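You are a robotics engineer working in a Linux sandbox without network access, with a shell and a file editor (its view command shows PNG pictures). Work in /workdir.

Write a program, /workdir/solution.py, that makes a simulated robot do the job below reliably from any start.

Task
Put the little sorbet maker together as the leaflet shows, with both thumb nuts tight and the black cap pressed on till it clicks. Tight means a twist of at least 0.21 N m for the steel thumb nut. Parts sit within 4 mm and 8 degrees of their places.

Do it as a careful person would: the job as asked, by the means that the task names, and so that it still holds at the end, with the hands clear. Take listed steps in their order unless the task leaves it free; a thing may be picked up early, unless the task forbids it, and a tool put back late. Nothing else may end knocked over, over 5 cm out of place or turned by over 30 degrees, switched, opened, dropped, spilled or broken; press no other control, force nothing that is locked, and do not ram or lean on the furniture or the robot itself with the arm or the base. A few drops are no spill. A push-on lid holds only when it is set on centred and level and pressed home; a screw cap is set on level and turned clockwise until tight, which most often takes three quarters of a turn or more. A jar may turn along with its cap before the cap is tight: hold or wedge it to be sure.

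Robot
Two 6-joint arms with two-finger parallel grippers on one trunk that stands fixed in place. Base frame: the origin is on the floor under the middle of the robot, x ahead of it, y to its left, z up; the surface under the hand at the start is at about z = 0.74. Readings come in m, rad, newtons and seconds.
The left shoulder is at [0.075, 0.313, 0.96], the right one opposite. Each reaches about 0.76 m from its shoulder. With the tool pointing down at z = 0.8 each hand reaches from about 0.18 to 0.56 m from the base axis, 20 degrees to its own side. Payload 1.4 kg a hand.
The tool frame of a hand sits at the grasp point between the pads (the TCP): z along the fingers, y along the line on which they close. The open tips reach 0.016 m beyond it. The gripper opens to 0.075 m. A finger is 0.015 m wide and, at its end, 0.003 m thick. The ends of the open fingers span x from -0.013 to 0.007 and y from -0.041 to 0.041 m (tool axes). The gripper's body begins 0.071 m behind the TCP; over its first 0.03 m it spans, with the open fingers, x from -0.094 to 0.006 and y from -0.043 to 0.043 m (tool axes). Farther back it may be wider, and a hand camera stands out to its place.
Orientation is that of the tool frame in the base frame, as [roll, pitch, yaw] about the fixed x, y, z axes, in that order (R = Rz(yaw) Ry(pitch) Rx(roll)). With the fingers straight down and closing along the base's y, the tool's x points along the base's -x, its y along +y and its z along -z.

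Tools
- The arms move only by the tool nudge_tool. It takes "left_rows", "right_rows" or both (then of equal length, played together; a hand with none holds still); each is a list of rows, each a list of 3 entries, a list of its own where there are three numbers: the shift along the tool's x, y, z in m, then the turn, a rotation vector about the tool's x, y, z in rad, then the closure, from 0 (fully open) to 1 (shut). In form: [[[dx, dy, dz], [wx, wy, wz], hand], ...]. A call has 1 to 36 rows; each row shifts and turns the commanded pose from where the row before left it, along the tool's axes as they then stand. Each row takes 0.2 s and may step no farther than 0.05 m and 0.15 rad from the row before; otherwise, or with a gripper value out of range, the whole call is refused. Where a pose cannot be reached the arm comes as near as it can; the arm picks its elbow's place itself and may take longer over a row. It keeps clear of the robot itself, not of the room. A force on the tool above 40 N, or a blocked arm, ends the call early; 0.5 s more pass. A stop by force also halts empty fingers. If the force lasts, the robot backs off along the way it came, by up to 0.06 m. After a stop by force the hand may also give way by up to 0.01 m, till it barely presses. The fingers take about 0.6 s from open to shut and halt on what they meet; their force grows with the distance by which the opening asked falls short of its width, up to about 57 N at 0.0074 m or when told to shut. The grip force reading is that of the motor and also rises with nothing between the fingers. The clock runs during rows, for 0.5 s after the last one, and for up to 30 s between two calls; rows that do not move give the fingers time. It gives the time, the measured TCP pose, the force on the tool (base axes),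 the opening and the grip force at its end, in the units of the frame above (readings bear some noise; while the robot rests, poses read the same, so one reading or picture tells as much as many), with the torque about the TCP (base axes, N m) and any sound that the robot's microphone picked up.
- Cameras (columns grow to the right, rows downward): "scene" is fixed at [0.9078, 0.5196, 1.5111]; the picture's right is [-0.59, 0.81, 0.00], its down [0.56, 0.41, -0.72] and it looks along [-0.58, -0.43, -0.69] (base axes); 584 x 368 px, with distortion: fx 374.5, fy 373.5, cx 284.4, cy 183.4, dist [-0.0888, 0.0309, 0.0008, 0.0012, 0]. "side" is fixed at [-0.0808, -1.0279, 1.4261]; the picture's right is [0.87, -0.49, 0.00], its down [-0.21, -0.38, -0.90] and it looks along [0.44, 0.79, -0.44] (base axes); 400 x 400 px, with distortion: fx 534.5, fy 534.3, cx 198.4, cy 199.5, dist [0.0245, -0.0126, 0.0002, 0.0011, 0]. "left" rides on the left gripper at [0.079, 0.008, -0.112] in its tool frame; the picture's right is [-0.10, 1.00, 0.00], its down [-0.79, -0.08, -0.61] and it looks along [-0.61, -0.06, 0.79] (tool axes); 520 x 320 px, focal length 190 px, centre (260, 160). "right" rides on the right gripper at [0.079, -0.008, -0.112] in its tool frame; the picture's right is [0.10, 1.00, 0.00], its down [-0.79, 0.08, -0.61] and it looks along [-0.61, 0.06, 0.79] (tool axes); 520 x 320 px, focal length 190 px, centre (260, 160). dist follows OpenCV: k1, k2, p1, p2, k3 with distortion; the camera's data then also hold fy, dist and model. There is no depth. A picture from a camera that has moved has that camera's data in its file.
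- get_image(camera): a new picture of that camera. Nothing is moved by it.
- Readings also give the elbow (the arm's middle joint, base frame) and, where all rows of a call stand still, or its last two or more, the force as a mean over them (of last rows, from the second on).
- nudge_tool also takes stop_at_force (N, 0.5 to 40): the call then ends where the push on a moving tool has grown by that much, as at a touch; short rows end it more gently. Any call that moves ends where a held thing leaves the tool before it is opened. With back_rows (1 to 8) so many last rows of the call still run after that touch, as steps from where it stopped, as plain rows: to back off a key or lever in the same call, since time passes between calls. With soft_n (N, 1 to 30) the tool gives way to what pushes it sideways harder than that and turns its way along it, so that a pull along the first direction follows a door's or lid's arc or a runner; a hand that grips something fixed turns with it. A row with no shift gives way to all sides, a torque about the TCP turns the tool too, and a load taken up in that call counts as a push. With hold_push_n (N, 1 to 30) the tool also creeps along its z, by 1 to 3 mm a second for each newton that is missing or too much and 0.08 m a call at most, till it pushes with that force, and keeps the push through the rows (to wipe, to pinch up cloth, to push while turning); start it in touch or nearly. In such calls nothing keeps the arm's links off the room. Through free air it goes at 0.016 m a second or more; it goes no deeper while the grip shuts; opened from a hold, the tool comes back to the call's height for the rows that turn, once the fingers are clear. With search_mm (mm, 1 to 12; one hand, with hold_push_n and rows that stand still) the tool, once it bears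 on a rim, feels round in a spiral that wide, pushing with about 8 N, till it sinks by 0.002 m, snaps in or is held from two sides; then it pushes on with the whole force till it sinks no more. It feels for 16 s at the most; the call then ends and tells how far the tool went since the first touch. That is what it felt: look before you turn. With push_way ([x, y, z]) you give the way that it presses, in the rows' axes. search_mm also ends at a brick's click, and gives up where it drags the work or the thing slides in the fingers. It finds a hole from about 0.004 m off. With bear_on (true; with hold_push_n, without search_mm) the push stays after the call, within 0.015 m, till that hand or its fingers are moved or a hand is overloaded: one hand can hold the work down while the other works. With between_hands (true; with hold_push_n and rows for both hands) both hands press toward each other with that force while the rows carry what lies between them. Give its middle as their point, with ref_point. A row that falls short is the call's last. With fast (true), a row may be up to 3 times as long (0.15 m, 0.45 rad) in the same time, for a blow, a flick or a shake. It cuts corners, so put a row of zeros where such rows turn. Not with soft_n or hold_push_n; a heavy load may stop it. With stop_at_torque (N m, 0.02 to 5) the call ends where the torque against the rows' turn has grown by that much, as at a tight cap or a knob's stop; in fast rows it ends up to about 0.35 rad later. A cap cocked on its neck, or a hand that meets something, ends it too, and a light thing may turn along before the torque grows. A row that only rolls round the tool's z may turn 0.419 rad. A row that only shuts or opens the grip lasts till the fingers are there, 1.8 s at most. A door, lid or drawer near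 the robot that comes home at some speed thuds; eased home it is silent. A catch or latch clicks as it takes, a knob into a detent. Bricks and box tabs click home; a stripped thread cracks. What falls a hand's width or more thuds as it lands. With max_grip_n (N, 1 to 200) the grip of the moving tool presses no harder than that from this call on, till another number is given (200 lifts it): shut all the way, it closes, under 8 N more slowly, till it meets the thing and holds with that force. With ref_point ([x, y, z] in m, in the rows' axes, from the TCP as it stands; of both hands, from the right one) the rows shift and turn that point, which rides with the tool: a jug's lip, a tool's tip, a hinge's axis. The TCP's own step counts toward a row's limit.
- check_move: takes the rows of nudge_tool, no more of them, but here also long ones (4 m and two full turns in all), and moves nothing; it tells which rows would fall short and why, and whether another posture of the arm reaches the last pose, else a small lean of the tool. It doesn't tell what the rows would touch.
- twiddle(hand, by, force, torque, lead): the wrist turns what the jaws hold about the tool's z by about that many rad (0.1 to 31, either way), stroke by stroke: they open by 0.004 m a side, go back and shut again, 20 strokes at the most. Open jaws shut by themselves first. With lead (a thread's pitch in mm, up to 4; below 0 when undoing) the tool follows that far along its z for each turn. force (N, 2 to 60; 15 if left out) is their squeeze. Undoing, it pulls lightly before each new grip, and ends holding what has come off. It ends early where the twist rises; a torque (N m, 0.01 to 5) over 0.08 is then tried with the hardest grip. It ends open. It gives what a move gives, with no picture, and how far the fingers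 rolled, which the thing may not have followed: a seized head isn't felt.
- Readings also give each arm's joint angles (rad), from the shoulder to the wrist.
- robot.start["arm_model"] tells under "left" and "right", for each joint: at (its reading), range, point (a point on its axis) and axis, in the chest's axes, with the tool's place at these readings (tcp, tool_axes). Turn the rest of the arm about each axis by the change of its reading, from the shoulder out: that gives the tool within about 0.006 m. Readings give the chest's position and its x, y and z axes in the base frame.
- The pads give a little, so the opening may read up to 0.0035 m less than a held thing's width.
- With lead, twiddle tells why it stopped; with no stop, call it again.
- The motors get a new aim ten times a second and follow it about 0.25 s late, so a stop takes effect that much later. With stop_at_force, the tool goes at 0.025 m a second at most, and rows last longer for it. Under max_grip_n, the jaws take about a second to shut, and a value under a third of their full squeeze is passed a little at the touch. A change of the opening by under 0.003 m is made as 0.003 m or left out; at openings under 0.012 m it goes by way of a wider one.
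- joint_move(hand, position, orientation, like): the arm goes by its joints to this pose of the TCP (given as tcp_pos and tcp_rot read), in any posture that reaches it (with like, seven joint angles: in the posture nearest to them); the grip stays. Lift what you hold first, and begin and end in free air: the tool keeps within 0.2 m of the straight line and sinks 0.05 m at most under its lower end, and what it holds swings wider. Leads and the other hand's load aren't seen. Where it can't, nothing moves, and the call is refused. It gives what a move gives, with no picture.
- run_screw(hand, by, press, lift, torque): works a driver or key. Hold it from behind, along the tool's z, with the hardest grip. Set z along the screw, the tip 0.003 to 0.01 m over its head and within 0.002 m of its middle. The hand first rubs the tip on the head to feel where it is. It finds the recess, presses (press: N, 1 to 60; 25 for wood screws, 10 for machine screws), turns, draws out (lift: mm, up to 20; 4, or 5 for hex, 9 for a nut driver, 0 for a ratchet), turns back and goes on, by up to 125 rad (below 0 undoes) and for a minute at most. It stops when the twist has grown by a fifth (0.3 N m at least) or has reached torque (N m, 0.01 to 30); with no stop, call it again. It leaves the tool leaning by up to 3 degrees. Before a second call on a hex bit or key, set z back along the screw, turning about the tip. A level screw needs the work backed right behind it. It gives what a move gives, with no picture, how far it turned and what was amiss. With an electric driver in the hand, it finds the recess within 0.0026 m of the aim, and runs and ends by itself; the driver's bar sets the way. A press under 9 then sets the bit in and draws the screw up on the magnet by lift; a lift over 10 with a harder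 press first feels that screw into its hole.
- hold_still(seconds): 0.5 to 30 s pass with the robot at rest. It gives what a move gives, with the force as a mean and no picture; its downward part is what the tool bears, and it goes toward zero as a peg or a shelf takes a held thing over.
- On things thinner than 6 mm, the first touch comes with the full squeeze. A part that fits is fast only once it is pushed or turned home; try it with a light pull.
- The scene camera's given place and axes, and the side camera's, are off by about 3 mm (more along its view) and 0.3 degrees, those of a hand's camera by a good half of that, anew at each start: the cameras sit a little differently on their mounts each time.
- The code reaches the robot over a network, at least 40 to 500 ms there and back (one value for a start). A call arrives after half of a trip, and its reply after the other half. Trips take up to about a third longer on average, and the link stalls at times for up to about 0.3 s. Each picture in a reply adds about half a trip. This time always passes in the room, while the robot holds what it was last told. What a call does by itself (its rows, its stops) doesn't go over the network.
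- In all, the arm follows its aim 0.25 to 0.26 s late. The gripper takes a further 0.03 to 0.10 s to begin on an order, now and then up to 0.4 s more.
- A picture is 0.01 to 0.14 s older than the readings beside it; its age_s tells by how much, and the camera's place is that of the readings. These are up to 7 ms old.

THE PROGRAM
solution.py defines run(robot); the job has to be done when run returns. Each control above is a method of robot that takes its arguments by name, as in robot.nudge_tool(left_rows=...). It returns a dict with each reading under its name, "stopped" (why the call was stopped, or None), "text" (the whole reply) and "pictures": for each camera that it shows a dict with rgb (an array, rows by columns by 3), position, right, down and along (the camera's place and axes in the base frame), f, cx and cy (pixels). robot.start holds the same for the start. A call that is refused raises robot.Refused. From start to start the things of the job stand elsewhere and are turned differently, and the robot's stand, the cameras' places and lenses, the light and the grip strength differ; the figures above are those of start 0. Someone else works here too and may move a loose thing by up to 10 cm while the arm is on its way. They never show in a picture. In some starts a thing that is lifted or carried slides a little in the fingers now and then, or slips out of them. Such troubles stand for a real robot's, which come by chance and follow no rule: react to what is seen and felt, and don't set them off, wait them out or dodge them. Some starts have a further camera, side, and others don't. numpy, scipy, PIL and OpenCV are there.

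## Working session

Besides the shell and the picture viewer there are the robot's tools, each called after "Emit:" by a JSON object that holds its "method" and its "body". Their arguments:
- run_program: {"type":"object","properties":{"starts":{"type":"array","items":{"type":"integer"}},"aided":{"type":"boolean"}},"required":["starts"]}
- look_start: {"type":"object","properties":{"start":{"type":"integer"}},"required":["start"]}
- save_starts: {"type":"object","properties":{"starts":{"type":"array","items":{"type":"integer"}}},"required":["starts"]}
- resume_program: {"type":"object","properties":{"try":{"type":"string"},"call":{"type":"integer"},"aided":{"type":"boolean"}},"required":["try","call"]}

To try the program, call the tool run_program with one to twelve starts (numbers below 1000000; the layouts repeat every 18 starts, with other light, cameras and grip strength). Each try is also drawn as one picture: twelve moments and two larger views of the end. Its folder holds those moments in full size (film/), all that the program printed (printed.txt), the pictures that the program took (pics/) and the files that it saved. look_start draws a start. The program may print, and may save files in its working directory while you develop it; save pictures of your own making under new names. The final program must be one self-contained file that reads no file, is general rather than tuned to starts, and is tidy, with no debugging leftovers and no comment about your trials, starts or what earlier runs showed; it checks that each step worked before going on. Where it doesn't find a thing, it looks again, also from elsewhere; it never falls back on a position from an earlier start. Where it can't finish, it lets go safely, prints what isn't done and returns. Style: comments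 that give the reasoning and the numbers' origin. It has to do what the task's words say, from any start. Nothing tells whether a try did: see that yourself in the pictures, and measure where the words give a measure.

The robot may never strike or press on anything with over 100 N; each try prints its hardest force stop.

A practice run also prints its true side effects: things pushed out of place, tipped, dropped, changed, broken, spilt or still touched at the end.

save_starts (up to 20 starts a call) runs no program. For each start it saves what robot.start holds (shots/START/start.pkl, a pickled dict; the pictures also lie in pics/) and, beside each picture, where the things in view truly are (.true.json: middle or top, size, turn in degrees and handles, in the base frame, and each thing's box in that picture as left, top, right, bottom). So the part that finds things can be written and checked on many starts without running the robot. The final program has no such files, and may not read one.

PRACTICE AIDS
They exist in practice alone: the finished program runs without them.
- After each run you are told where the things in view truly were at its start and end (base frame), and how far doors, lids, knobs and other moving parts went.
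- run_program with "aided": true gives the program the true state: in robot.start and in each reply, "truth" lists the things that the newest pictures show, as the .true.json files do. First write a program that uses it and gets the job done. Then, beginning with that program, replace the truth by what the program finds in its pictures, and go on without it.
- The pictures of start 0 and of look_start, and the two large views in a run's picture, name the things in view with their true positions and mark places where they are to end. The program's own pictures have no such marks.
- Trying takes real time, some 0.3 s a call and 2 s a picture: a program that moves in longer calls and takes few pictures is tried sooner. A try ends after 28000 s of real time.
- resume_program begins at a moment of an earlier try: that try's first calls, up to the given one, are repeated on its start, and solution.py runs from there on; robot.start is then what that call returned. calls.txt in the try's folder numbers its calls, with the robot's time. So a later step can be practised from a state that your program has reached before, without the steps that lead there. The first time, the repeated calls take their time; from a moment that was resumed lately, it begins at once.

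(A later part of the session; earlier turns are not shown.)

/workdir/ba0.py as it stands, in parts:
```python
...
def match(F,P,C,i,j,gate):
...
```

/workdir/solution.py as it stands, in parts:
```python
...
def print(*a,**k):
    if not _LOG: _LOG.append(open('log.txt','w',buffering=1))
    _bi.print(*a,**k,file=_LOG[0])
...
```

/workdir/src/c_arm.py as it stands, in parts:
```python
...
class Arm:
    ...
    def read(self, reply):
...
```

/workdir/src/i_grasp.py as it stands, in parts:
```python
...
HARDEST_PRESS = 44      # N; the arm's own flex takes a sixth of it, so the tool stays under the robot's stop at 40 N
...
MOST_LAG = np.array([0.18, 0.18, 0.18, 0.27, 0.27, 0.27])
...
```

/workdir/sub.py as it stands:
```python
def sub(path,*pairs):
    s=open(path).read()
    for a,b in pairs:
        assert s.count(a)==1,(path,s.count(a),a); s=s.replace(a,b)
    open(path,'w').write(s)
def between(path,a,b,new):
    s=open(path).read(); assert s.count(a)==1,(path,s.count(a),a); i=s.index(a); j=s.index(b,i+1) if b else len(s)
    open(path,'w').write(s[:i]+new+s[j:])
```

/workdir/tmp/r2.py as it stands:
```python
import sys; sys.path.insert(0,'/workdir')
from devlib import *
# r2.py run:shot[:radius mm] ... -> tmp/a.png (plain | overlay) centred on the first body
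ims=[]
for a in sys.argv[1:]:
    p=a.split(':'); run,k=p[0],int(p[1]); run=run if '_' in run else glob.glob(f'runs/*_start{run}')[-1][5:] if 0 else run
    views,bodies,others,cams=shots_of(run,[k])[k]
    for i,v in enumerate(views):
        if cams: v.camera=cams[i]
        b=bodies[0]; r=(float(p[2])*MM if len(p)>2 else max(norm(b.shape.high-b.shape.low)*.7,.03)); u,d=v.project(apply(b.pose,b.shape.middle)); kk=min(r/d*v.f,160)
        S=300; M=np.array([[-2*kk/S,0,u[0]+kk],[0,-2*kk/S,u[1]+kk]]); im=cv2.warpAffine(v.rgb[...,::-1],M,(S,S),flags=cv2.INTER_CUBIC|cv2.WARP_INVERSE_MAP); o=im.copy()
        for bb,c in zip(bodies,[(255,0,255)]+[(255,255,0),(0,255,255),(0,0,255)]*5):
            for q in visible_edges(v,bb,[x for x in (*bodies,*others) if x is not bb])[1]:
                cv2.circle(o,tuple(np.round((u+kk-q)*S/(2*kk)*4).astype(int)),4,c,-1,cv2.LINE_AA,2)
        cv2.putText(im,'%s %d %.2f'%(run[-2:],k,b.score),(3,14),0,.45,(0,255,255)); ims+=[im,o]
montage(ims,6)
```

```bash
cd /workdir && sed -n 606,616p runs/037_start137/log.txt | cut -c1-600; cat tmp/v1.py; cat tmp/v2.py; ls runs/037_start137 | head -30
```

```text
   >> 2089.1 None ['stops so far: 2'] ['stops so far']
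  press 23 [-7.4, 1.3, -9.3, 7.0, 42.3, -6.4] [-1.3, 1.4, 19.5] [ 0.     0.127  0.071  0.128 -0.068  0.003]
   >> 2090.7 None ['stops so far: 2'] ['stops so far']
  press 27 [-8.3, 1.7, -11.7, 14.4, 51.2, -7.3] [-2.3, 1.8, 22.0] [ 0.001  0.142  0.091  0.143 -0.084  0.003]
   >> 2092.2 None ['stops so far: 2'] ['stops so far']
  press 31 [-9.0, 1.1, -17.0, 20.6, 62.0, -10.7] [-0.8, 1.0, 24.2] [ 0.001  0.153  0.106  0.166 -0.095  0.001]
   >> 2093.6 stopped in row 1 (left hand): the arm was blocked (hand on something outside); the commanded pose is now the measured one ['stops so far: 3', 'stopped in row 1 (left hand): the arm was blocked (hand on something outside); the commanded pose is now the measured one'] ['stops so far']
   >> 2094.5 None ['stops so far: 3'] ['stops so far']
  press 38 [-1.2, 1.7, -2.7, 10.5, 11.9, 3.2] [-6.8, 6.0, -5.9] [-0.002 -0.004  0.007 -0.009 -0.001  0.001]
   >> 2096.3 None ['heard: snap', 'stops so far: 3'] ['heard', 'stops so far']
   >> 2101.9 None ['stops so far: 3'] ['stops so far']
import sys; sys.path.insert(0,'/workdir')
from devlib import *
run,lo,hi=sys.argv[1],int(sys.argv[2]),int(sys.argv[3])
st,log=log_of(run)
for i,(n,k,r) in enumerate(log[lo-1:hi],lo):
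    side='left' if ('left_rows' in k or k.get('hand')=='left' or k.get('camera')=='left') else 'right'
    if n=='get_image': print(i,n,k); continue
    rows=k.get(side+'_rows',[])
    print(i,n,side,len(rows),np.round(np.sum([x[0] for x in rows],0),4) if rows else '', 't',r['t'],r[side+'_tcp_pos'],r[side+'_joint angles'],r[side+'_ft_force'],r[side+'_opening'],r['stopped'])
import sys; sys.path.insert(0,'/workdir')
from devlib import *
run=sys.argv[1]
st,log=log_of(run)
for i in map(int,sys.argv[2:]):
    n,k,r=log[i-1]; print(i,n,k); print(r['text']); print({a:b for a,b in r.items() if a not in('text','pictures','truth') and not a.startswith(('left','right'))})
calls.txt
film
film.png
log.pks
log.txt
pics
printed.txt
shots.pks
solution.py
state_6crank.pkl
state_7cap.pkl
```

```bash
cd /workdir && cat src/c_arm.py; grep -n "def plan_press" -A40 src/i_grasp.py; grep -n "MOST_LAG\|HARDEST" src/*.py
```

```text
# ----------------------------------------------------------------------------
# One arm: its readings, its calibration and the rows that move it.
# ----------------------------------------------------------------------------
# How far a moving joint trails its command, and half the play of its gear
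# (rad); both measured by moving single joints to and fro under the camera.
FRICTION_LAG = np.array([5.0, 10.0, 10.0, 8.0, 7.5, 5.0]) * 1e-3
GEAR_PLAY = np.array([2.8, 0.65, 0.3, 0.2, 0.8, 0.8]) * 1e-3
# The joints' springiness (N m/rad), from how far they sag under the parts' weights.
STIFFNESS = np.array([80, 80, 80, 10, 10, 10])
# Half the play that the arm's own weight takes up, and the torque (N m) that it needs for that.
WEIGHT_PLAY = np.array([0, 5.0, 0, 2.0, 1.6, 0]) * 1e-3
PLAY_TORQUE = np.array([1, 0.3, 1, 0.08, 0.08, 1])
# Unknowns of the calibration: joint offsets, sag per N m, the place of the arm's foot and that of the camera
# on its mount. Their expected values and spreads are from fits to some thousand pictures in all postures.
OFFSET, SAG, FOOT, MOUNT = (slice(6 * i, 6 * i + 6) for i in range(4))
ERROR_MEAN = np.r_[[0, 0, -1, 0, 0, 0], [0, 0.8, 1.05, 4.2, 10.5, 45], [3, 0, -1, 0, -17, 0], [0] * 6] * 1e-3
ERROR_SPREAD = np.r_[[7, 7, 7, 45, 25, 50], [0.001, 0.15, 0.4, 0.5, 1, 10], [11, 3, 3, 3, 6, 3],
                     [1.6, 1.6, 1.6, 2, 2, 6]] * 1e-3
FULL_OPENING = 0.075
EMPTY = 2.5 * MM    # the fingers close farther than this only on nothing; on the can's round wall they read 4 mm


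def camera_pose(picture):
    u, _, vt = np.linalg.svd(np.array([picture[axis] for axis in ("right", "down", "along")]).T)
    return make_pose(picture["position"], u @ vt)


def camera_mount(side):
    """The hand camera's pose in the tool frame, as the readings have it."""
    sign = 1 if side == "left" else -1
    R = Rotation.from_euler("xyz", [-37.77, 0, 90 + sign * 5.6], degrees=True).as_matrix()
    return make_pose([0.079, sign * 0.0077, -0.1124], R)


class Arm:
    def __init__(self, robot, side):
        self.robot, self.side = robot, side
        self.errors = ERROR_MEAN.copy()
        self.way = np.zeros(6)      # each joint's last direction of travel, -1 to 1
        self.play = np.zeros(6)     # where each gear stands in its play, -1 to 1
        self.bias = np.zeros(6)     # command less reading, apart from friction
        self.skew = np.zeros(6)     # the camera's reading less the tool's, which is constant in the base frame
        self.closure, self.load = 0.0, NO_LOAD
        self.held = self.grip = None    # the body in the fingers, and its pose in the tool frame
        self.first_grip = None          # that pose as it was when they closed, or after the body slid in them
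        self.sounds = []
        self.read(robot.start)
        self.aim = forward(side, self.q)    # the commanded pose, which no reading tells
        self.goal = self.q.copy()           # the joint angles that the command should give

    def read(self, reply):
        side = self.side
        R = Rotation.from_euler("xyz", reply[side + "_tcp_rot"]).as_matrix()
        self.q = inverse(side, make_pose(reply[side + "_tcp_pos"], R))
        self.opening = reply[side + "_opening"]
        self.force = np.array(reply[side + "_ft_force"])
        self.torque = np.array(reply[side + "_ft_torque"])
        self.sounds.append(str(reply.get("heard")))
        self.reply = reply
        extra = [l for l in reply.get('text', '').split('\n') if l and (not l.startswith(('t:', 'left', 'right', 'chest')) or l.startswith(('left hand', 'right hand')))]  #dbg
        if reply is not self.robot.start and (extra or reply['stopped']): print('   >>', reply['t'], reply['stopped'], extra, [k for k in reply if not k.startswith(('left', 'right', 'chest', 'stopped', 'text', 't', 'pictures', 'real'))])  #dbg

    def angles(self, camera):
        """The joint readings that go with a reading of the camera's pose, which is less noisy than the tool's."""
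        return inverse(self.side, moved(camera, -self.skew) @ inv(camera_mount(self.side)))

    def true_frames(self, q, play):
        """Joint frames with the calibration's corrections applied."""
        e = self.errors
        torque = gravity_torque(joint_frames(self.side, q))
        frames = joint_frames(self.side, q + e[OFFSET] + e[SAG] * torque - GEAR_PLAY * play
                              + WEIGHT_PLAY * np.tanh(torque / PLAY_TORQUE))
        foot = shift(SHOULDER[self.side])
        return moved(foot, e[FOOT]) @ inv(foot) @ frames

    def mount(self):
        return moved(camera_mount(self.side), self.errors[MOUNT])

    @property
    def frames(self):
        return self.true_frames(self.q, self.play)

    @property
    def pose(self):
        """Where the TCP truly is."""
        return self.frames[6]

    @property
    def target(self):
        """Where the TCP was last sent."""
        return self.true_frames(self.goal, self.play)[6]

    def solve(self, T, play=0.0):
        """The joint readings at which the TCP truly is at T; NaN out of reach."""
        q = inverse(self.side, T)
        for _ in range(3):
            q = inverse(self.side, forward(self.side, q) @ inv(self.true_frames(q, play)[..., 6, :, :]) @ T)
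        return q

    def reach(self, T):
        """As solve, for poses that the arm has to reach."""
        q = self.solve(T, self.play)
        if not joint_room(q).min() > 0:
            raise Trouble(f"the {self.side} arm cannot reach where it has to go")
        return q

    def within_reach(self, poses, play):
        """The joint path through those of the poses that the arm reaches."""
        path = self.solve(poses, play)
        fine = joint_room(path) > 0.03      # the commands lie up to 0.02 rad beyond the path
        if fine.mean() < 0.5:
            raise Trouble(f"the {self.side} arm cannot reach where it has to go")
        return path[fine]

    def command(self, q, push=0.0):
        """The pose to ask for, so that the joints come to rest at q and push with this force at the load's centre."""
        frames = self.true_frames(q, 0.0)
        # The robot makes up for the weight of its links, but not for what the hand holds.
        torque = (push - self.load[3] * GRAVITY) @ jacobian(frames, apply(frames[6], self.load[:3]))[:3]
        return forward(self.side, np.clip(q + self.bias + FRICTION_LAG * self.way + torque / STIFFNESS, Q_MIN, Q_MAX))

    def rows(self, path, push=0.0):
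        """Rows that lead the joints through path."""
        rows = []
        for q, pushing in zip(path, np.broadcast_to(push, (len(path), 3))):
            change = q - self.goal
            self.way = np.clip(self.way + change / 0.003, -1, 1)
            self.play = np.clip(self.play + change / GEAR_PLAY, -1, 1)
            self.goal = q
            for aim in line(self.aim, self.command(q, pushing), 0.048, 0.145):
                # The robot rounds the rows; rounded here already, they add up to a known pose.
                step = difference(inv(self.aim) @ aim, np.eye(4))
                step = np.r_[step[:3].round(4), step[3:].round(3)]
                rows.append([step[:3].tolist(), step[3:].tolist(), float(self.closure)])
                self.aim = self.aim @ moved(np.eye(4), step)
        return rows

    def finger_rows(self, opening):
        """A row that only moves the fingers; it lasts till they are there."""
        self.closure = float(np.clip(1 - opening / FULL_OPENING, 0, 1))
        return [[[0.0] * 3, [0.0] * 3, self.closure]]

    def play_rows(self, rows, **options):
        """Returns why the rows were stopped early, if they were."""
        for first in range(0, len(rows), 36):
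            self.read(self.robot.nudge_tool(**{self.side + "_rows": rows[first:first + 36]}, **options))
            # A row that is out of reach ends the call too, but only the reply's text tells of it.
            if stopped := self.reply["stopped"] or ("out of reach" if "out of reach" in self.reply["text"] else None):
                self.relax()
                return stopped
        # Friction and light touches keep a joint off its goal by some hundredths of a radian at most.
        if np.abs(self.goal - self.q).max() > 0.15:
            self.relax()
            return "held back"
        return "emptied" if self.held and self.opening < EMPTY else None

    def follow(self, path, push=0.0, **options):
        """Play a joint path, 0.2 s a point."""
        return self.play_rows(self.rows(path, push), **options)

    def run(self, path, push=0.0):
        """Play a joint path on which nothing should stop the arm."""
        if stopped := self.follow(path, push):
            raise Trouble(f"the {self.side} arm was {stopped}")

    def relax(self):
        """Command the hand to where it is; after a stop the robot has changed the command in a way of its own."""
        self.freeze()
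        self.aim = self.command(self.goal)
        self.resync()

    def learn(self):
        """In free air, take a little of what the joints still miss into the next commands; most of it is chance."""
        self.bias += 0.1 * np.clip(self.goal - self.q, -0.015, 0.015)

    def resync(self):
        """Make sure of the commanded pose: unlike the rows, joint_move takes it as a whole."""
        angles = Rotation.from_matrix(self.aim[:3, :3]).as_euler("xyz")
        with contextlib.suppress(self.robot.Refused):
            self.read(self.robot.joint_move(hand=self.side, position=self.aim[:3, 3].tolist(),
                                            orientation=angles.tolist(), like=self.reply[self.side + "_joint angles"]))

    def glide(self, corners, pace=0.13):
        """Straight joint moves from corner to corner, each begun and ended gently."""
        path = [self.goal]
        for q in corners:
            n = int(np.ceil(np.abs(q - path[-1]).max() / pace)) + 3
            speeds = np.minimum(np.minimum(np.arange(n) + 0.7, np.arange(n)[::-1] + 0.3) / 2.5, 1)
            path += list(path[-1] + np.outer(np.cumsum(speeds) / speeds.sum(), q - path[-1]))
        return self.follow(path[1:])

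    def freeze(self):
        """Command the joints to where they are, so that friction holds those that are not moved next."""
        self.goal, self.way = self.q.copy(), np.zeros(6)

    def straight(self, T, step=0.008):
        """The joint path on which the TCP goes straight from its target to T."""
        return self.reach(line(self.target, T, step, 6 * step))

    def withdraw(self, way):
        """Shift the hand by way, or as far along it as the arm reaches."""
        path = self.solve(line(self.target, shift(way) @ self.target, 0.008), self.play)
        self.run(list(itertools.takewhile(lambda q: joint_room(q) > 0.01, path)))
153:def plan_press(arms, room_for, cap):
154-    """The best way to press on the cap with shut fingers; straight down, as a slanting push cocks it on its pin.
155-
156-    The soft joints need a command far beyond the touch, so the posture should give them short levers.
157-    """
158-    best, top = Move(), apply(cap.pose, CAP.high * EZ)
159-    leans = np.array([spin(2, yaw * DEG) @ spin(1, np.pi - pitch * DEG)
160-                      for yaw in range(-90, 91, 10) for pitch in range(-12, 61, 4)])
161-    for arm in arms:
162-        # Friction makes the fingertip come down about a millimetre farther out than it is sent.
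163-        aim = top + 1.2 * MM * unit((SHOULDER[arm.side] - top) * [1, 1, 0])
164-        hands = shift(aim + 2 * MM * EZ) @ leans @ shift(-fingertip(leans))
165-        costs = stance_cost(room_for(arm, 0.0, without=[cap]), hands, [(LIFT + 0.008) * EZ])
166-        for hand, cost in zip(hands[np.isfinite(costs)], costs[np.isfinite(costs)]):
167-            # The share of each joint's greatest lag that one newton takes.
168-            shares = np.abs(jacobian(arm.true_frames(arm.solve(hand), 0.0), top)[2]) / STIFFNESS / MOST_LAG
169-            cost += ((HARDEST_PRESS * shares) ** 4).sum()
170-            if cost < best.cost:
171-                best = Move(cost, arm, cap, hand=inv(cap.pose) @ hand, force=min(1 / shares.max(), HARDEST_PRESS))
172-    return best
173-
174-
175-def standing(shape):
176-    """How a shape leans when it stands on the table; the crank's arm sinks till its end touches."""
177-    return spin(1, (9 if shape is CRANK else 0) * DEG)
178-
179-
180-def free_spots(shape, lean, bench, others):
181-    """Lists of poses in which shape can be set down with this lean, one for each of a few handy spots."""
182-    def beside_board(points):
183-        return BOARD.distance(apply(inv(bench.pose), points).reshape(-1, 3) * [1, 1, 0] + BOARD.middle * EZ)
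184-
185-    # The table's near edge is 0.265 m before the bench's origin, and its right edge 0.7 m beside it.
186-    # With its middle 45 mm from them, only the bridge can stick out, and it cannot tip.
187-    corner = np.maximum(bench.position[:2] - [0.22, 0.655], [0.19, -1])
188-    places = grid([0.1, 0.45, 0], 0.02) + [corner[0] + 0.1, 0, 0]
189-    places = places[places[:, 1] > corner[1]]
190-    handy = norm(np.c_[places[:, 0] - 0.34, 0.5 * (np.abs(places[:, 1]) - 0.15)])
191-    lean = shift(-apply(lean, shape.middle)) @ lean
192-    spare = 0.01 * (shape in TALL)      # a tall part must not come to stand on an edge, even if it has slid
193-    turns = shift(0, 0, TABLE - apply(lean, shape.hull)[:, 2].min()) @ symmetries(CAN) @ lean
src/i_grasp.py:12:HARDEST_PRESS = 44      # N; the arm's own flex takes a sixth of it, so the tool stays under the robot's stop at 40 N
src/i_grasp.py:14:MOST_LAG = np.array([0.18, 0.18, 0.18, 0.27, 0.27, 0.27])
src/i_grasp.py:168:            shares = np.abs(jacobian(arm.true_frames(arm.solve(hand), 0.0), top)[2]) / STIFFNESS / MOST_LAG
src/i_grasp.py:169:            cost += ((HARDEST_PRESS * shares) ** 4).sum()
src/i_grasp.py:171:                best = Move(cost, arm, cap, hand=inv(cap.pose) @ hand, force=min(1 / shares.max(), HARDEST_PRESS))
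src/k_job.py:562:        for forces in [*np.linspace(0, move.force, 33)[1:].reshape(8, 4), [min(1.25 * move.force, HARDEST_PRESS)]]:
```

```bash
cd /workdir && cat exp1.py | head -60; echo ------; cat exp4.py; cat tmp/resume.txt; cat build.sh; grep -n "def fingertip" -A8 src/*.py; head -3 runs/037_start137/calls.txt; wc -l runs/037_start137/calls.txt; ls runs | tail -22
```

```text
AIM=[0]
def run(robot):
    robot=Recorder(robot); job=self=restore(robot,'/workdir/runs/027_start120/state_6crank.pkl')
    def press(cap,aim,lean,top,way,hold,count):
        move = plan_press(self.arms, self.full_room, cap)
        away=unit(move.push*[1,1,0]); move.push=unit(lean*away-EZ)
        move.hand=inv(cap.pose)@shift(-aim*MM*away-aim**2/36*MM*EZ)@cap.pose@move.hand
        print('AIM',aim,lean,top,way,hold,count)
        self.reach_for(move)
        arm, force = move.arm, 0
        arm.run(arm.straight(shift(0, 0, -0.006) @ arm.target, 0.002))
        arm.freeze()
        arm.load, touch = np.r_[fingertip(arm.pose), 0], arm.pose
        def show(tag):
            d=apply(arm.pose, arm.load[:3]) - apply(cap.pose, CAP.high * EZ)
            tq=arm.force@jacobian(arm.frames,arm.pose[:3,3])[:3]+arm.torque@jacobian(arm.frames,arm.pose[:3,3])[3:]
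            print(' ',tag, fmt([d@away,np.cross(away,d)[2],d[2]]), fmt(arm.force, 1), tq.round(1), (inverse(arm.side,arm.aim)-arm.q).round(3), fmt(difference(arm.pose,touch)[3:]), arm.reply['stopped'])
        show('touch')
        while force < top:
            arm.run([arm.goal] * 4, np.outer(force + np.arange(1, 5), move.push)); force += 4
            if force>=16: show('press %d'%force)
        if hold:
            R=arm.aim[:3,:3]
            for _ in range(2):
                arm.read(robot.nudge_tool(**{arm.side+'_rows':arm.finger_rows(0)*count},hold_push_n=hold,push_way=(R.T@unit(-way*away-EZ)).round(3).tolist())); show('hold')
            arm.read(robot.hold_still(seconds=0.5)); show('after')
        arm.follow([arm.goal] * 6, np.outer(force * np.linspace(0.8, 0, 6), move.push)); show('relieved')
        arm.relax(); show('relaxed')
        arm.withdraw(LIFT * EZ)
    job.square_up=lambda: True
    job.press=lambda cap: None
    try:
        job.do(STEPS[7])
        for args in eval(open('/workdir/tmp/aims.txt').read()):
            try: press(job.seated[STEPS[7]],*args)
            except Trouble as e: print('Trouble',e); job.back_off()
    except Exception: print(_tb.format_exc())
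    for l in open('log.txt'):
        if any(w in l for w in ('AIM','touch','snap','Error','press','hold','after','relie','relax','Trouble')): _bi.print(l.strip()[:190])
------
def run(robot):
    path,first=eval(open('/workdir/tmp/resume.txt').read())
    robot=Recorder(robot); job=restore(robot,'/workdir/runs/'+path)
    job.__dict__.setdefault('alarms',[])
    undone=list(STEPS[first:])
    try:
        while undone:
            job.do(undone[0])
            checkpoint(job, f'{8 - len(undone)}{undone[0].shape.name}')
            undone.pop(0)
    except (Trouble, DeadEnd, robot.Refused) as reason:
        print(f"Stopped, as {reason}. Not done: {'; '.join(step.text for step in undone)}.")
    except Exception: print(_tb.format_exc())
    job.finish(); final(job)
('036_start137/state_5nut.pkl',6)
#!/bin/bash
# build.sh mains... : solution.py = src/*.py + mains
cat src/*.py "$@" > solution.py; python3 -m py_compile solution.py
src/i_grasp.py:148:def fingertip(hands):
src/i_grasp.py-149-    """The lower edge of the shut fingers' end (tool frame)."""
src/i_grasp.py-150-    return np.multiply.outer(np.where(hands[..., 2, 0] > 0, FINGER[0, 1], FINGER[0, 2]), EX) + FINGER[0, 0] * EZ
src/i_grasp.py-151-
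src/i_grasp.py-152-
src/i_grasp.py-153-def plan_press(arms, room_for, cap):
src/i_grasp.py-154-    """The best way to press on the cap with shut fingers; straight down, as a slanting push cocks it on its pin.
src/i_grasp.py-155-
src/i_grasp.py-156-    The soft joints need a command far beyond the touch, so the posture should give them short levers.
1 3.1 s nudge_tool
2 4.0 s joint_move
3 8.2 s nudge_tool
810 runs/037_start137/calls.txt
027_start121
027_start122
027_start123
027_start124
027_start125
028_start120
029_start120
030_start120
031_start120
032_start120
033_start120
034_start120
035_start120
036_start126
036_start127
036_start128
036_start137
036_start138
036_start139
036_start141
036_start143
037_start137
```

```bash
cd /workdir && grep -l "fast" runs/*/solution.py *.py 2>/dev/null | head; python3 - <<'E'
import json,glob
for s in (0,):
    t=json.load(open(glob.glob(f'shots/{s}/pics/*scene.true.json')[0]))
    for x in (t if isinstance(t,list) else t.get('things',t)): print(x['name'],x.get('centre'),x.get('size'))
E
```

```text
runs/019_start19/solution.py
runs/019_start23/solution.py
runs/019_start25/solution.py
runs/019_start27/solution.py
runs/019_start28/solution.py
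runs/019_start30/solution.py
runs/020_start1/solution.py
runs/021_start1/solution.py
runs/034_start120/solution.py
runs/035_start120/solution.py
little sorbet pail [0.402, -0.028, 0.838] [0.226, 0.162, 0.197]
little cream can [0.459, -0.221, 0.807] [0.084, 0.084, 0.135]
little dasher [0.48, -0.342, 0.838] [0.073, 0.073, 0.196]
can lid [0.323, -0.235, 0.753] [0.092, 0.092, 0.027]
iron bridge [0.518, 0.274, 0.766] [0.224, 0.03, 0.012]
little crank [0.394, 0.426, 0.769] [0.089, 0.024, 0.066]
steel thumb nut [0.444, 0.323, 0.757] [0.029, 0.025, 0.018]
steel thumb nut [0.345, 0.334, 0.752] [0.029, 0.025, 0.018]
shaft cap [0.309, 0.197, 0.75] [0.022, 0.022, 0.02]
brass column [0.368, 0.495, 0.79] [0.025, 0.025, 0.084]
roof knob [0.368, 0.54, 0.763] [0.029, 0.029, 0.03]
feeder flower [0.368, 0.58, 0.763] [0.028, 0.028, 0.027]
feeder flower [0.368, 0.625, 0.763] [0.028, 0.028, 0.027]
feeder flower [0.368, 0.67, 0.763] [0.028, 0.028, 0.027]
feeder flower [0.368, 0.715, 0.763] [0.028, 0.028, 0.027]
feeder roof [0.488, 0.533, 0.757] [0.136, 0.136, 0.034]
```

```bash
cd /workdir && grep -n "fast" runs/034_start120/solution.py runs/035_start120/solution.py runs/021_start1/solution.py | cut -c1-220; grep -v "^ *sighted\|^ *measured\|reconsider" runs/034_start120/log.txt | tail -32 | cut -c1-230; echo; grep -v "^ *sighted\|^ *measured\|reconsider" runs/035_start120/log.txt | tail -24 | cut -c1-230
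```

```text
runs/034_start120/solution.py:2743:    def shove(cap,base,top,fast,back):
runs/034_start120/solution.py:2744:        move = plan_press(self.arms, self.full_room, cap); print('AIM',base,top,fast,back)
runs/034_start120/solution.py:2755:        arm.read(robot.nudge_tool(**{arm.side+'_rows':rows},fast=fast)); show('shove')
runs/035_start120/solution.py:2743:    def shove(cap,base,top,fast,back):
runs/035_start120/solution.py:2744:        move = plan_press(self.arms, self.full_room, cap); print('AIM',base,top,fast,back)
runs/035_start120/solution.py:2755:        arm.read(robot.nudge_tool(**{arm.side+'_rows':rows},fast=fast)); show('shove')
runs/021_start1/solution.py:2113:        """Bring the held part to its seat, unless it is started there already; fasten it, let go and check it."""
  press 4 [-1.0, -0.7, -1.3, 2.5, 0.5, -1.4] [6.1, -4.8, 8.4] [ 0.003  0.022  0.006  0.028 -0.017  0.002]
  press 7 [-1.3, 1.4, -2.2, 5.5, 8.1, -0.8] [0.7, -1.1, 7.4] [-0.001  0.044  0.021  0.046 -0.028 -0.001]
  press 11 [-2.2, 1.2, -2.7, 5.2, 10.0, -2.8] [3.3, -3.7, 12.0] [-0.     0.069  0.028  0.074 -0.04  -0.001]
  press 15 [-3.3, 1.1, -4.2, 9.9, 13.9, -4.6] [-3.3, 3.2, 10.8] [ 0.001  0.09   0.042  0.095 -0.055 -0.001]
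  press 18 [-3.2, 2.2, -5.3, 13.5, 18.5, -4.0] [1.2, -2.1, 18.7] [-0.     0.109  0.058  0.115 -0.068 -0.002]
   >> 1430.7 None ['heard: snap'] ['heard']
  press 22 [-3.9, 2.3, -6.7, 20.1, 25.7, -4.4] [-2.9, 3.6, 18.3] [ 0.     0.122  0.086  0.126 -0.084 -0.002]
AIM 30 41 False 0
cap left 27.5 width 0.0 pitch 28 False sweep 0 t 1434.9
[14]  sighted pail [-0.7, -0.7, -0.3, -1.0, 0.6, 0.0] 0.74 138
[15]  sighted cap [-0.2, 1.7, 0.0, -0.1, -0.1, 0.0] 0.66 54
[16]   arrive [-0.5, 0.1, -1.7, 1.7, 3.0, -4.6] [-0.1, -2.6, 10.8, -5.7, -2.3, 4.1] [0.5, -1.6, -0.8, -0.8, -1.4, 1.0]
  at pick [-0.2, -1.5, 2.2] [-0.8, 1.2, 1.4, -3.3, 3.2, 2.4]
  press base [-4.4, 3.5, -13.5, 27.4, 33.9, -2.0] [-2.7, 2.2, 23.8] [-0.001  0.167  0.099  0.203 -0.05  -0.001] 1455.0 None None
REFUSED nudge_tool row 1 steps farther than a row can; nothing moved
Traceback (most recent call last):
  File "solution.py", line 2760, in run
    try: shove(job.seated[STEPS[7]],*args)
         ~~~~~^^^^^^^^^^^^^^^^^^^^^^^^^^^^
  File "solution.py", line 2755, in shove
    arm.read(robot.nudge_tool(**{arm.side+'_rows':rows},fast=fast)); show('shove')
             ~~~~~~~~~~~~~~~~^^^^^^^^^^^^^^^^^^^^^^^^^^^^^^^^^^^^^
  File "solution.py", line 2692, in call
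    try: r=getattr(s._r,name)(**kw)
           ~~~~~~~~~~~~~~~~~~^^^^^^
Refused: row 1 steps farther than a row can; nothing moved


[23]   >> 1520.5 None ['stops so far: 2'] ['stops so far']
   >> 1521.5 None ['stops so far: 2'] ['stops so far']
[24]  sighted cap [-0.6, 2.0, 0.0, 0.0, -0.1, 0.0] 0.61 52
[25]   >> 1524.7 None ['stops so far: 2'] ['stops so far']
   arrive [0.7, 1.1, 0.0, -1.6, 2.9, 0.0] [3.9, 1.2, -2.7, 1.9, -4.2, 2.6] [0.7, -3.4, 0.6, -2.6, -0.8, 1.5]
   >> 1526.4 None ['stops so far: 2'] ['stops so far']
   >> 1527.7 None ['stops so far: 2'] ['stops so far']
  at pick [-0.8, -1.3, 0.9] [0.6, 1.2, -0.5, 2.6, -0.1, 5.4]
   >> 1529.4 None ['stops so far: 2'] ['stops so far']
   >> 1533.5 None ['stops so far: 2'] ['stops so far']
  press base [-5.4, 2.2, -13.2, 24.0, 33.5, -7.2] [3.1, -2.9, 28.2] [ 0.001  0.169  0.093  0.194 -0.112 -0.002] 1533.5 None None
   >> 1534.9 stopped in row 1 (left hand): the arm was blocked (hand on something outside); the commanded pose is now the measured one ['stops so far: 3', 'stopped in row 1 (left hand): the arm was blocked (hand on something outsi
  press shove [3.8, -0.9, -1.7, 2.6, -22.8, 4.0] [0.0, -0.7, 3.0] [-0.     0.306  0.176  0.366 -0.21   0.002] 1534.9 stopped in row 1 (left hand): the arm was blocked (hand on something outside); the commanded pose is now the meas
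   >> 1535.9 None ['stops so far: 3'] ['stops so far']
   >> 1537.9 None ['stops so far: 3'] ['stops so far']
AIM 30 55 True 1
cap left 26.3 width 0.0 pitch 32 False sweep 0 t 1537.9
   >> 1542.5 None ['stops so far: 3'] ['stops so far']
[26]Trouble the left arm cannot reach where it has to go
   >> 1544.6 None ['stops so far: 3'] ['stops so far']
   >> 1545.7 None ['stops so far: 3'] ['stops so far']
   >> 1546.7 None ['stops so far: 3'] ['stops so far']
   >> 1551.6 None ['stops so far: 3'] ['stops so far']
   >> 1552.7 None ['stops so far: 3'] ['stops so far']
```

```bash
cd /workdir && sed -n 2735,2765p runs/035_start120/solution.py; grep "AIM\|press shove\|press base" runs/035_start120/log.txt | cut -c1-200; cat runs/035_start120/calls.txt | tail -40 | head -30
```

```text
    s='== end t %s calls %d real %.0f cpu %.0f rss %d'%(max(a.reply['t'] for a in job.arms),job.robot.n,_tm.time()-_T0,_tm.process_time(),resource.getrusage(resource.RUSAGE_SELF).ru_maxrss/1024)
    print(s); _bi.print(s)
    for l in open('log.txt'):
        if 'Trouble' in l or 'Stopped' in l or 'Error' in l: _bi.print(l.strip()[:150])
_T0=_tm.time()
def run(robot):
    robot=Recorder(robot); job=self=restore(robot,'/workdir/runs/027_start120/state_6crank.pkl')
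    job.square_up=lambda: True
    def shove(cap,base,top,fast,back):
        move = plan_press(self.arms, self.full_room, cap); print('AIM',base,top,fast,back)
        self.reach_for(move); arm=move.arm
        arm.run(arm.straight(shift(0, 0, -0.006) @ arm.target, 0.002))
        arm.freeze()
        arm.load, touch = np.r_[fingertip(arm.pose), 0], arm.pose
        def show(tag): print('  press',tag, fmt(difference(arm.pose, touch)), fmt(arm.force, 1), (inverse(arm.side, arm.aim) - arm.q).round(3), arm.reply['t'], str(arm.reply['stopped'])[:150], arm.reply.get('heard'))
        arm.run([arm.goal]*16,np.outer(np.linspace(0,base,17)[1:],-EZ)); show('base')
        def row(f):
            aim=arm.command(arm.goal,-f*EZ); step = difference(inv(arm.aim) @ aim, np.eye(4)); arm.aim=aim
            return [step[:3].tolist(), step[3:].tolist(), 1.0]
        rows=[row(top)]+([row(top)] if back>1 else [])+([row(base)] if back else [])
        arm.read(robot.nudge_tool(**{arm.side+'_rows':rows},fast=fast)); show('shove')
        arm.relax(); arm.withdraw(LIFT * EZ)
    try:
        job.do(STEPS[7])
        for args in eval(open('/workdir/tmp/aims.txt').read()):
            try: shove(job.seated[STEPS[7]],*args)
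            except Trouble as e: print('Trouble',e); job.back_off()
    except Exception: print(_tb.format_exc())
    job.finish()
AIM 30 38 False 0
  press base [-4.9, 3.4, -13.4, 26.5, 35.7, -3.9] [1.8, -0.9, 25.3] [-0.     0.165  0.101  0.197 -0.057 -0.003] 1453.5 None None
  press shove [0.7, -0.3, -1.7, 4.0, -3.5, -0.6] [4.6, -3.2, 8.5] [ 0.     0.227  0.147  0.27  -0.079  0.   ] 1454.9 stopped in row 1 (left hand): the arm was blocked (hand on something outside); the 
AIM 30 38 False 1
  press base [-5.0, 3.5, -13.3, 28.3, 37.0, -4.3] [3.1, -1.9, 27.9] [ 0.     0.164  0.105  0.191 -0.106 -0.002] 1479.0 None None
  press shove [-4.9, 3.9, -13.5, 27.3, 36.9, -1.9] [3.1, -3.0, 27.8] [-0.001  0.165  0.102  0.193 -0.106  0.   ] 1480.3 None None
AIM 30 44 True 0
  press base [-4.1, 2.9, -13.2, 28.1, 42.1, -4.3] [-1.6, 1.6, 24.9] [-0.002  0.151  0.126  0.17  -0.109 -0.002] 1507.8 None None
  press shove [1.5, -0.0, -2.1, 14.2, -6.5, 2.1] [2.2, -2.9, 6.1] [ 0.002  0.254  0.181  0.291 -0.184  0.002] 1509.3 stopped in row 1 (left hand): the arm was blocked (hand on something outside); the 
AIM 30 50 True 0
  press base [-5.4, 2.2, -13.2, 24.0, 33.5, -7.2] [3.1, -2.9, 28.2] [ 0.001  0.169  0.093  0.194 -0.112 -0.002] 1533.5 None None
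  press shove [3.8, -0.9, -1.7, 2.6, -22.8, 4.0] [0.0, -0.7, 3.0] [-0.     0.306  0.176  0.366 -0.21   0.002] 1534.9 stopped in row 1 (left hand): the arm was blocked (hand on something outside); the 
AIM 30 55 True 1
540 1473.3 s nudge_tool
541 1475.0 s nudge_tool
542 1479.0 s nudge_tool
543 1480.3 s nudge_tool
544 1481.5 s joint_move
545 1483.4 s nudge_tool
546 1487.8 s nudge_tool
547 1488.1 s get_image
548 1491.5 s nudge_tool
549 1492.5 s joint_move
550 1492.9 s get_image
551 1495.7 s nudge_tool
552 1498.8 s nudge_tool
553 1500.6 s nudge_tool
554 1502.1 s nudge_tool
555 1503.7 s nudge_tool
556 1507.8 s nudge_tool
557 1509.3 s nudge_tool
558 1510.4 s joint_move
559 1512.3 s nudge_tool
560 1516.8 s nudge_tool
561 1517.2 s get_image
562 1520.5 s nudge_tool
563 1521.5 s joint_move
564 1521.9 s get_image
565 1524.7 s nudge_tool
566 1526.4 s nudge_tool
567 1527.7 s nudge_tool
568 1529.4 s nudge_tool
569 1533.5 s nudge_tool
```

```bash
cd /workdir && cat > tmp/y3.py <<'E'
import glob,re,numpy as np
R=[]
for f in sorted(glob.glob('runs/02[2-7]_start*/log.txt')+glob.glob('runs/03[6-9]_start*/log.txt')+glob.glob('runs/04?_start*/log.txt')):
    L=[re.sub(r'^\[\d+\]','',l) for l in open(f,errors='ignore') if ' T ' not in l]
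    for i,l in enumerate(L):
        if l.startswith('  measured pail'):
            j=i; S=[]
            while j<len(L) and L[j].startswith('  measured'):
                m=re.match(r'  measured (\w+) \[.*?\] (\S+) (\d+)',L[j]); S.append((float(m[2]),int(m[3]))); j+=1
            S=np.array(S); R.append((S[0,0],round((S[:,0]@S[:,1])/S[:,1].sum(),2),len(S),int(S[0,1]),f[5:-8],L[j][:40].strip() if j<len(L) else ''))
print(len(R),np.percentile([r[0] for r in R],[1,5,50]),np.percentile([r[1] for r in R],[1,5,50]))
for r in sorted(R)[:16]: print(r)
print()
for r in sorted(R,key=lambda r:r[1])[:10]: print(r)
E
python3 tmp/y3.py; grep -c "Trouble: the pail" runs/02[2-7]_start*/log.txt runs/03[67]_start*/log.txt | grep -v ":0"
```

```text
1426 [0.52 0.56 0.68] [0.51 0.55 0.68]
(np.float64(0.27), np.float64(0.45), 8, 355, '037_start137', 'Trouble: the pail is not where it was t')
(np.float64(0.38), np.float64(0.46), 7, 82, '025_start104', 'Trouble: the pail is not where it was t')
(np.float64(0.44), np.float64(0.53), 7, 191, '025_start104', 'arrive [-1.0, -0.1, -0.2, -0.4, -2.0,')
(np.float64(0.44), np.float64(0.53), 7, 191, '025_start104', 'reconsider [0.1, 0.2, -0.2, 1.0, 1.1,')
(np.float64(0.44), np.float64(0.54), 7, 191, '025_start104', 'reconsider [0.1, 0.2, -0.2, 0.8, 1.0,')
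(np.float64(0.45), np.float64(0.49), 8, 355, '037_start137', 'reconsider [-0.1, -0.1, 0.0, -0.1, 0.8')
(np.float64(0.45), np.float64(0.53), 7, 145, '025_start104', 'reconsider [0.1, -0.1, -0.1, 5.3, 0.2,')
(np.float64(0.45), np.float64(0.56), 8, 348, '037_start137', 'reconsider [0.1, -0.0, 0.1, -0.0, 1.3,')
(np.float64(0.49), np.float64(0.59), 7, 367, '037_start137', 'reconsider [-0.1, -0.0, -0.0, -2.2, 0.')
(np.float64(0.5), np.float64(0.6), 7, 361, '037_start137', 'reconsider [-0.2, -0.1, -0.1, 3.2, -1.')
(np.float64(0.51), np.float64(0.57), 7, 333, '025_start104', 'arrive [-0.3, -0.0, 0.9, 1.4, -2.6, -')
(np.float64(0.51), np.float64(0.57), 7, 333, '025_start104', 'reconsider [0.1, 0.2, -0.2, -0.2, 1.6,')
(np.float64(0.51), np.float64(0.57), 7, 333, '025_start104', 'reconsider [0.1, 0.3, -0.2, -0.2, 1.6,')
(np.float64(0.52), np.float64(0.5), 7, 86, '025_start104', 'reconsider [0.2, -0.2, 0.0, 5.2, 0.1,')
(np.float64(0.52), np.float64(0.5), 7, 87, '025_start104', 'arrive [1.5, 1.6, -0.7, -1.8, 6.3, 2.')
(np.float64(0.52), np.float64(0.51), 7, 87, '025_start104', 'reconsider [0.2, -0.2, 0.0, 5.2, 0.1,')

(np.float64(0.61), np.float64(0.44), 7, 209, '025_start104', 'reconsider [0.1, -0.2, -0.0, 1.4, -1.8')
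(np.float64(0.27), np.float64(0.45), 8, 355, '037_start137', 'Trouble: the pail is not where it was t')
(np.float64(0.57), np.float64(0.46), 8, 300, '025_start104', 'reconsider [0.1, -0.3, 0.1, -2.1, -0.1')
(np.float64(0.62), np.float64(0.46), 7, 210, '025_start104', 'reconsider [0.1, -0.1, -0.0, 1.4, -1.6')
(np.float64(0.38), np.float64(0.46), 7, 82, '025_start104', 'Trouble: the pail is not where it was t')
(np.float64(0.57), np.float64(0.47), 8, 299, '025_start104', 'reconsider [0.1, -0.3, 0.1, -1.6, 0.0,')
(np.float64(0.57), np.float64(0.47), 8, 299, '025_start104', 'trim [[4.5, -14.4]] [8.1]')
(np.float64(0.62), np.float64(0.47), 7, 211, '025_start104', 'trim [[-0.0, -1.0]] [3.7]')
(np.float64(0.6), np.float64(0.49), 7, 222, '025_start104', 'reconsider [0.2, -0.4, 0.1, 3.9, 0.1,')
(np.float64(0.45), np.float64(0.49), 8, 355, '037_start137', 'reconsider [-0.1, -0.1, 0.0, -0.1, 0.8')
runs/025_start104/log.txt:1
runs/036_start137/log.txt:11
runs/037_start137/log.txt:2
```

```bash
cd /workdir && python3 tmp/r2.py 037_start137:66:130 037_start137:70:130 037_start137:87:70 && echo ok
```

```text
ok
```

View /workdir/tmp/a.png

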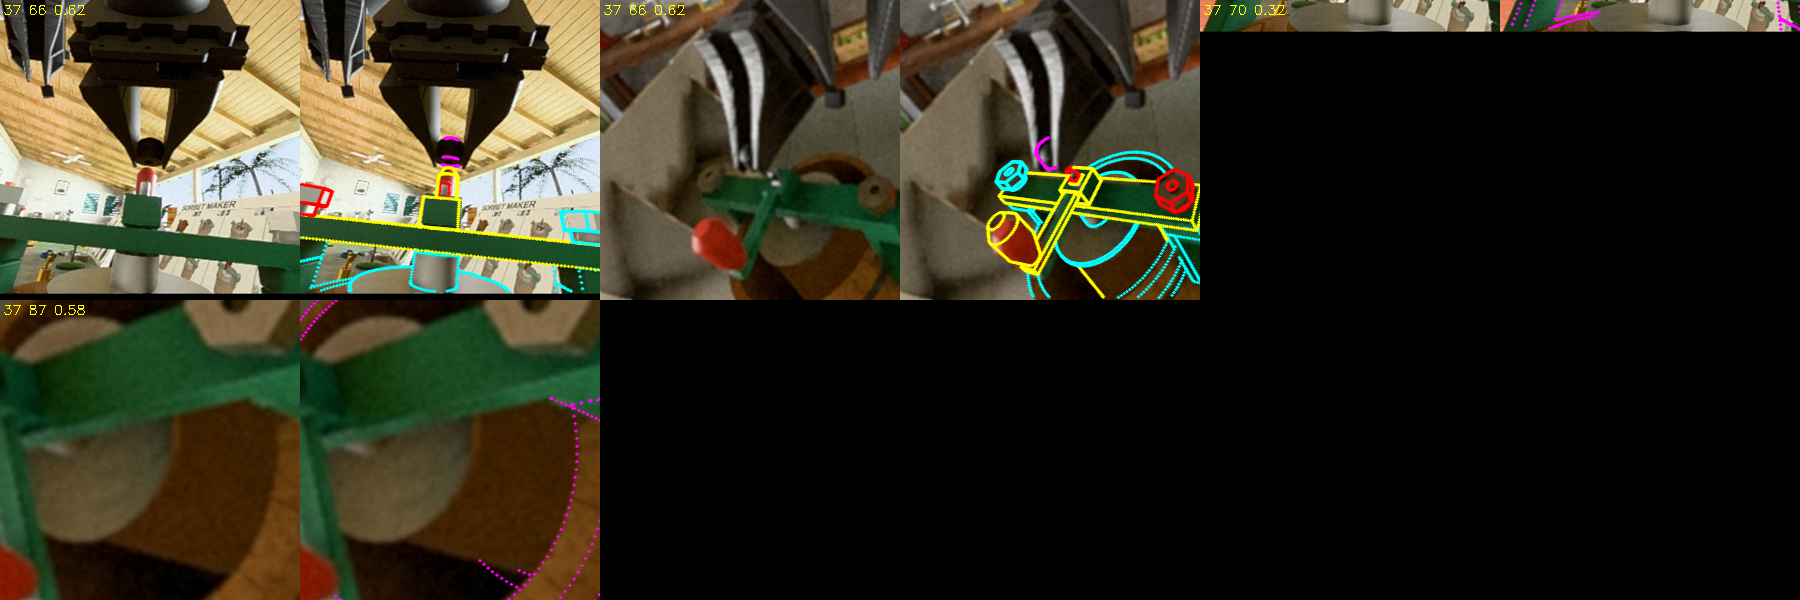

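```bash
cd /workdir && sed -n 8,16p src/i_grasp.py && python3 - <<'E'
from sub import sub
sub('src/k_job.py',("[min(1.25 * move.force, HARDEST_PRESS)]]:","[SHOVE]]:"))
sub('src/i_grasp.py',("MOST_LAG = np.array","@@MOST_LAG = np.array"))
s=open('src/i_grasp.py').read()
print(s[s.index('HARDEST_PRESS = 44')-200:s.index('@@')+200])
open('src/i_grasp.py','w').write(s.replace('@@',''))
E
```

```text
SLACKS = ((SLACK, 0.0), (0.009, 2.0))
LIFT = 0.036    # lifts the fingertips, which reach 16 mm beyond the TCP, 20 mm clear
FLAT = 60 * DEG
ON_FLATS = 26.5 * MM    # a nut is 25 mm wide over its flats and 29 mm over its corners
HARDEST_PRESS = 44      # N; the arm's own flex takes a sixth of it, so the tool stays under the robot's stop at 40 N
# The robot counts itself blocked, and stops pushing, once a joint rests farther than this from its command (rad).
MOST_LAG = np.array([0.18, 0.18, 0.18, 0.27, 0.27, 0.27])


09, 2.0))
LIFT = 0.036    # lifts the fingertips, which reach 16 mm beyond the TCP, 20 mm clear
FLAT = 60 * DEG
ON_FLATS = 26.5 * MM    # a nut is 25 mm wide over its flats and 29 mm over its corners
HARDEST_PRESS = 44      # N; the arm's own flex takes a sixth of it, so the tool stays under the robot's stop at 40 N
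# The robot counts itself blocked, and stops pushing, once a joint rests farther than this from its command (rad).
@@MOST_LAG = np.array([0.18, 0.18, 0.18, 0.27, 0.27, 0.27])


def symmetries(shape):
    return spin(2, np.arange(shape.folds or 24) * 2 * np.pi / (shape.folds or 24))


@functools.cache
def holds(sha
```

```bash
cd /workdir && python3 - <<'E'
from sub import sub
sub('src/i_grasp.py',("MOST_LAG = np.array([0.18, 0.18, 0.18, 0.27, 0.27, 0.27])\n","MOST_LAG = np.array([0.18, 0.18, 0.18, 0.27, 0.27, 0.27])\nSHOVE = 48              # N; asked for only in the half second that this takes the robot, which gives about 37 N\n"))
E
grep -n "SHOVE" src/*.py
./build.sh rec.py exp4.py && cat tmp/resume.txt
```

```text
src/i_grasp.py:15:SHOVE = 48              # N; asked for only in the half second that this takes the robot, which gives about 37 N
src/k_job.py:562:        for forces in [*np.linspace(0, move.force, 33)[1:].reshape(8, 4), [SHOVE]]:
('036_start137/state_5nut.pkl',6)
```

Emit:
{"method": "resume_program", "body": {"try": "036_start137", "call": 441}}

```text
start 137: the program ran to its end; ended at 1620 s after 161 calls; force stops 0; side effects: none; picture: runs/038_start137/film.png
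truly, at the start (base frame, m): little sorbet pail middle [0.468, 0.008, 0.838], turned 154.0 degrees; little cream can middle [0.523, -0.202, 0.807], turned -71.0 degrees; little dasher middle [0.521, -0.333, 0.838], turned -56.0 degrees; can lid middle [0.372, -0.27, 0.753], turned 55.0 degrees; iron bridge middle [0.555, 0.272, 0.766], turned -85.0 degrees; little crank middle [0.397, 0.306, 0.774], turned 120.0 degrees; steel thumb nut middle [0.346, 0.445, 0.749], turned -51.0 degrees; steel thumb nut middle [0.446, 0.205, 0.757], turned 173.0 degrees; shaft cap middle [0.348, 0.215, 0.75], turned 157.0 degrees; brass column middle [0.418, 0.495, 0.79], turned -90.0 degrees; roof knob middle [0.418, 0.54, 0.763], turned -90.0 degrees; feeder flower middle [0.418, 0.58, 0.763], turned -90.0 degrees; sorbet maker leaflet middle [0.729, 0.217, 0.873], turned -90.0 degrees
truly, at the end (base frame, m): little sorbet pail middle [0.468, 0.008, 0.838], turned 154.0 degrees; little cream can middle [0.469, 0.009, 0.821], turned -10.0 degrees; can lid middle [0.468, 0.009, 0.895], turned 62.0 degrees; iron bridge middle [0.467, 0.009, 0.917], turned -26.0 degrees; little crank middle [0.483, 0.038, 0.955], turned 63.0 degrees; steel thumb nut middle [0.38, 0.051, 0.932], turned -132.0 degrees; steel thumb nut middle [0.556, -0.035, 0.932], turned 127.0 degrees; shaft cap middle [0.468, 0.008, 0.952], turned 83.0 degrees; brass column middle [0.418, 0.495, 0.79], turned -90.0 degrees; feeder flower middle [0.418, 0.58, 0.763], turned -90.0 degrees; roof knob middle [0.418, 0.54, 0.763], turned -90.0 degrees; feeder flower middle [0.418, 0.625, 0.763], turned -90.0 degrees; feeder flower middle [0.418, 0.67, 0.763], turned -90.0 degrees; feeder flower middle [0.418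, 0.715, 0.763], turned -90.0 degrees; feeder roof middle [0.538, 0.533, 0.757], turned -90.0 degrees
== end t 1619.5 calls 602 real 688 cpu 43 rss 197
Trouble: the cap has not clicked t 1398.0
```

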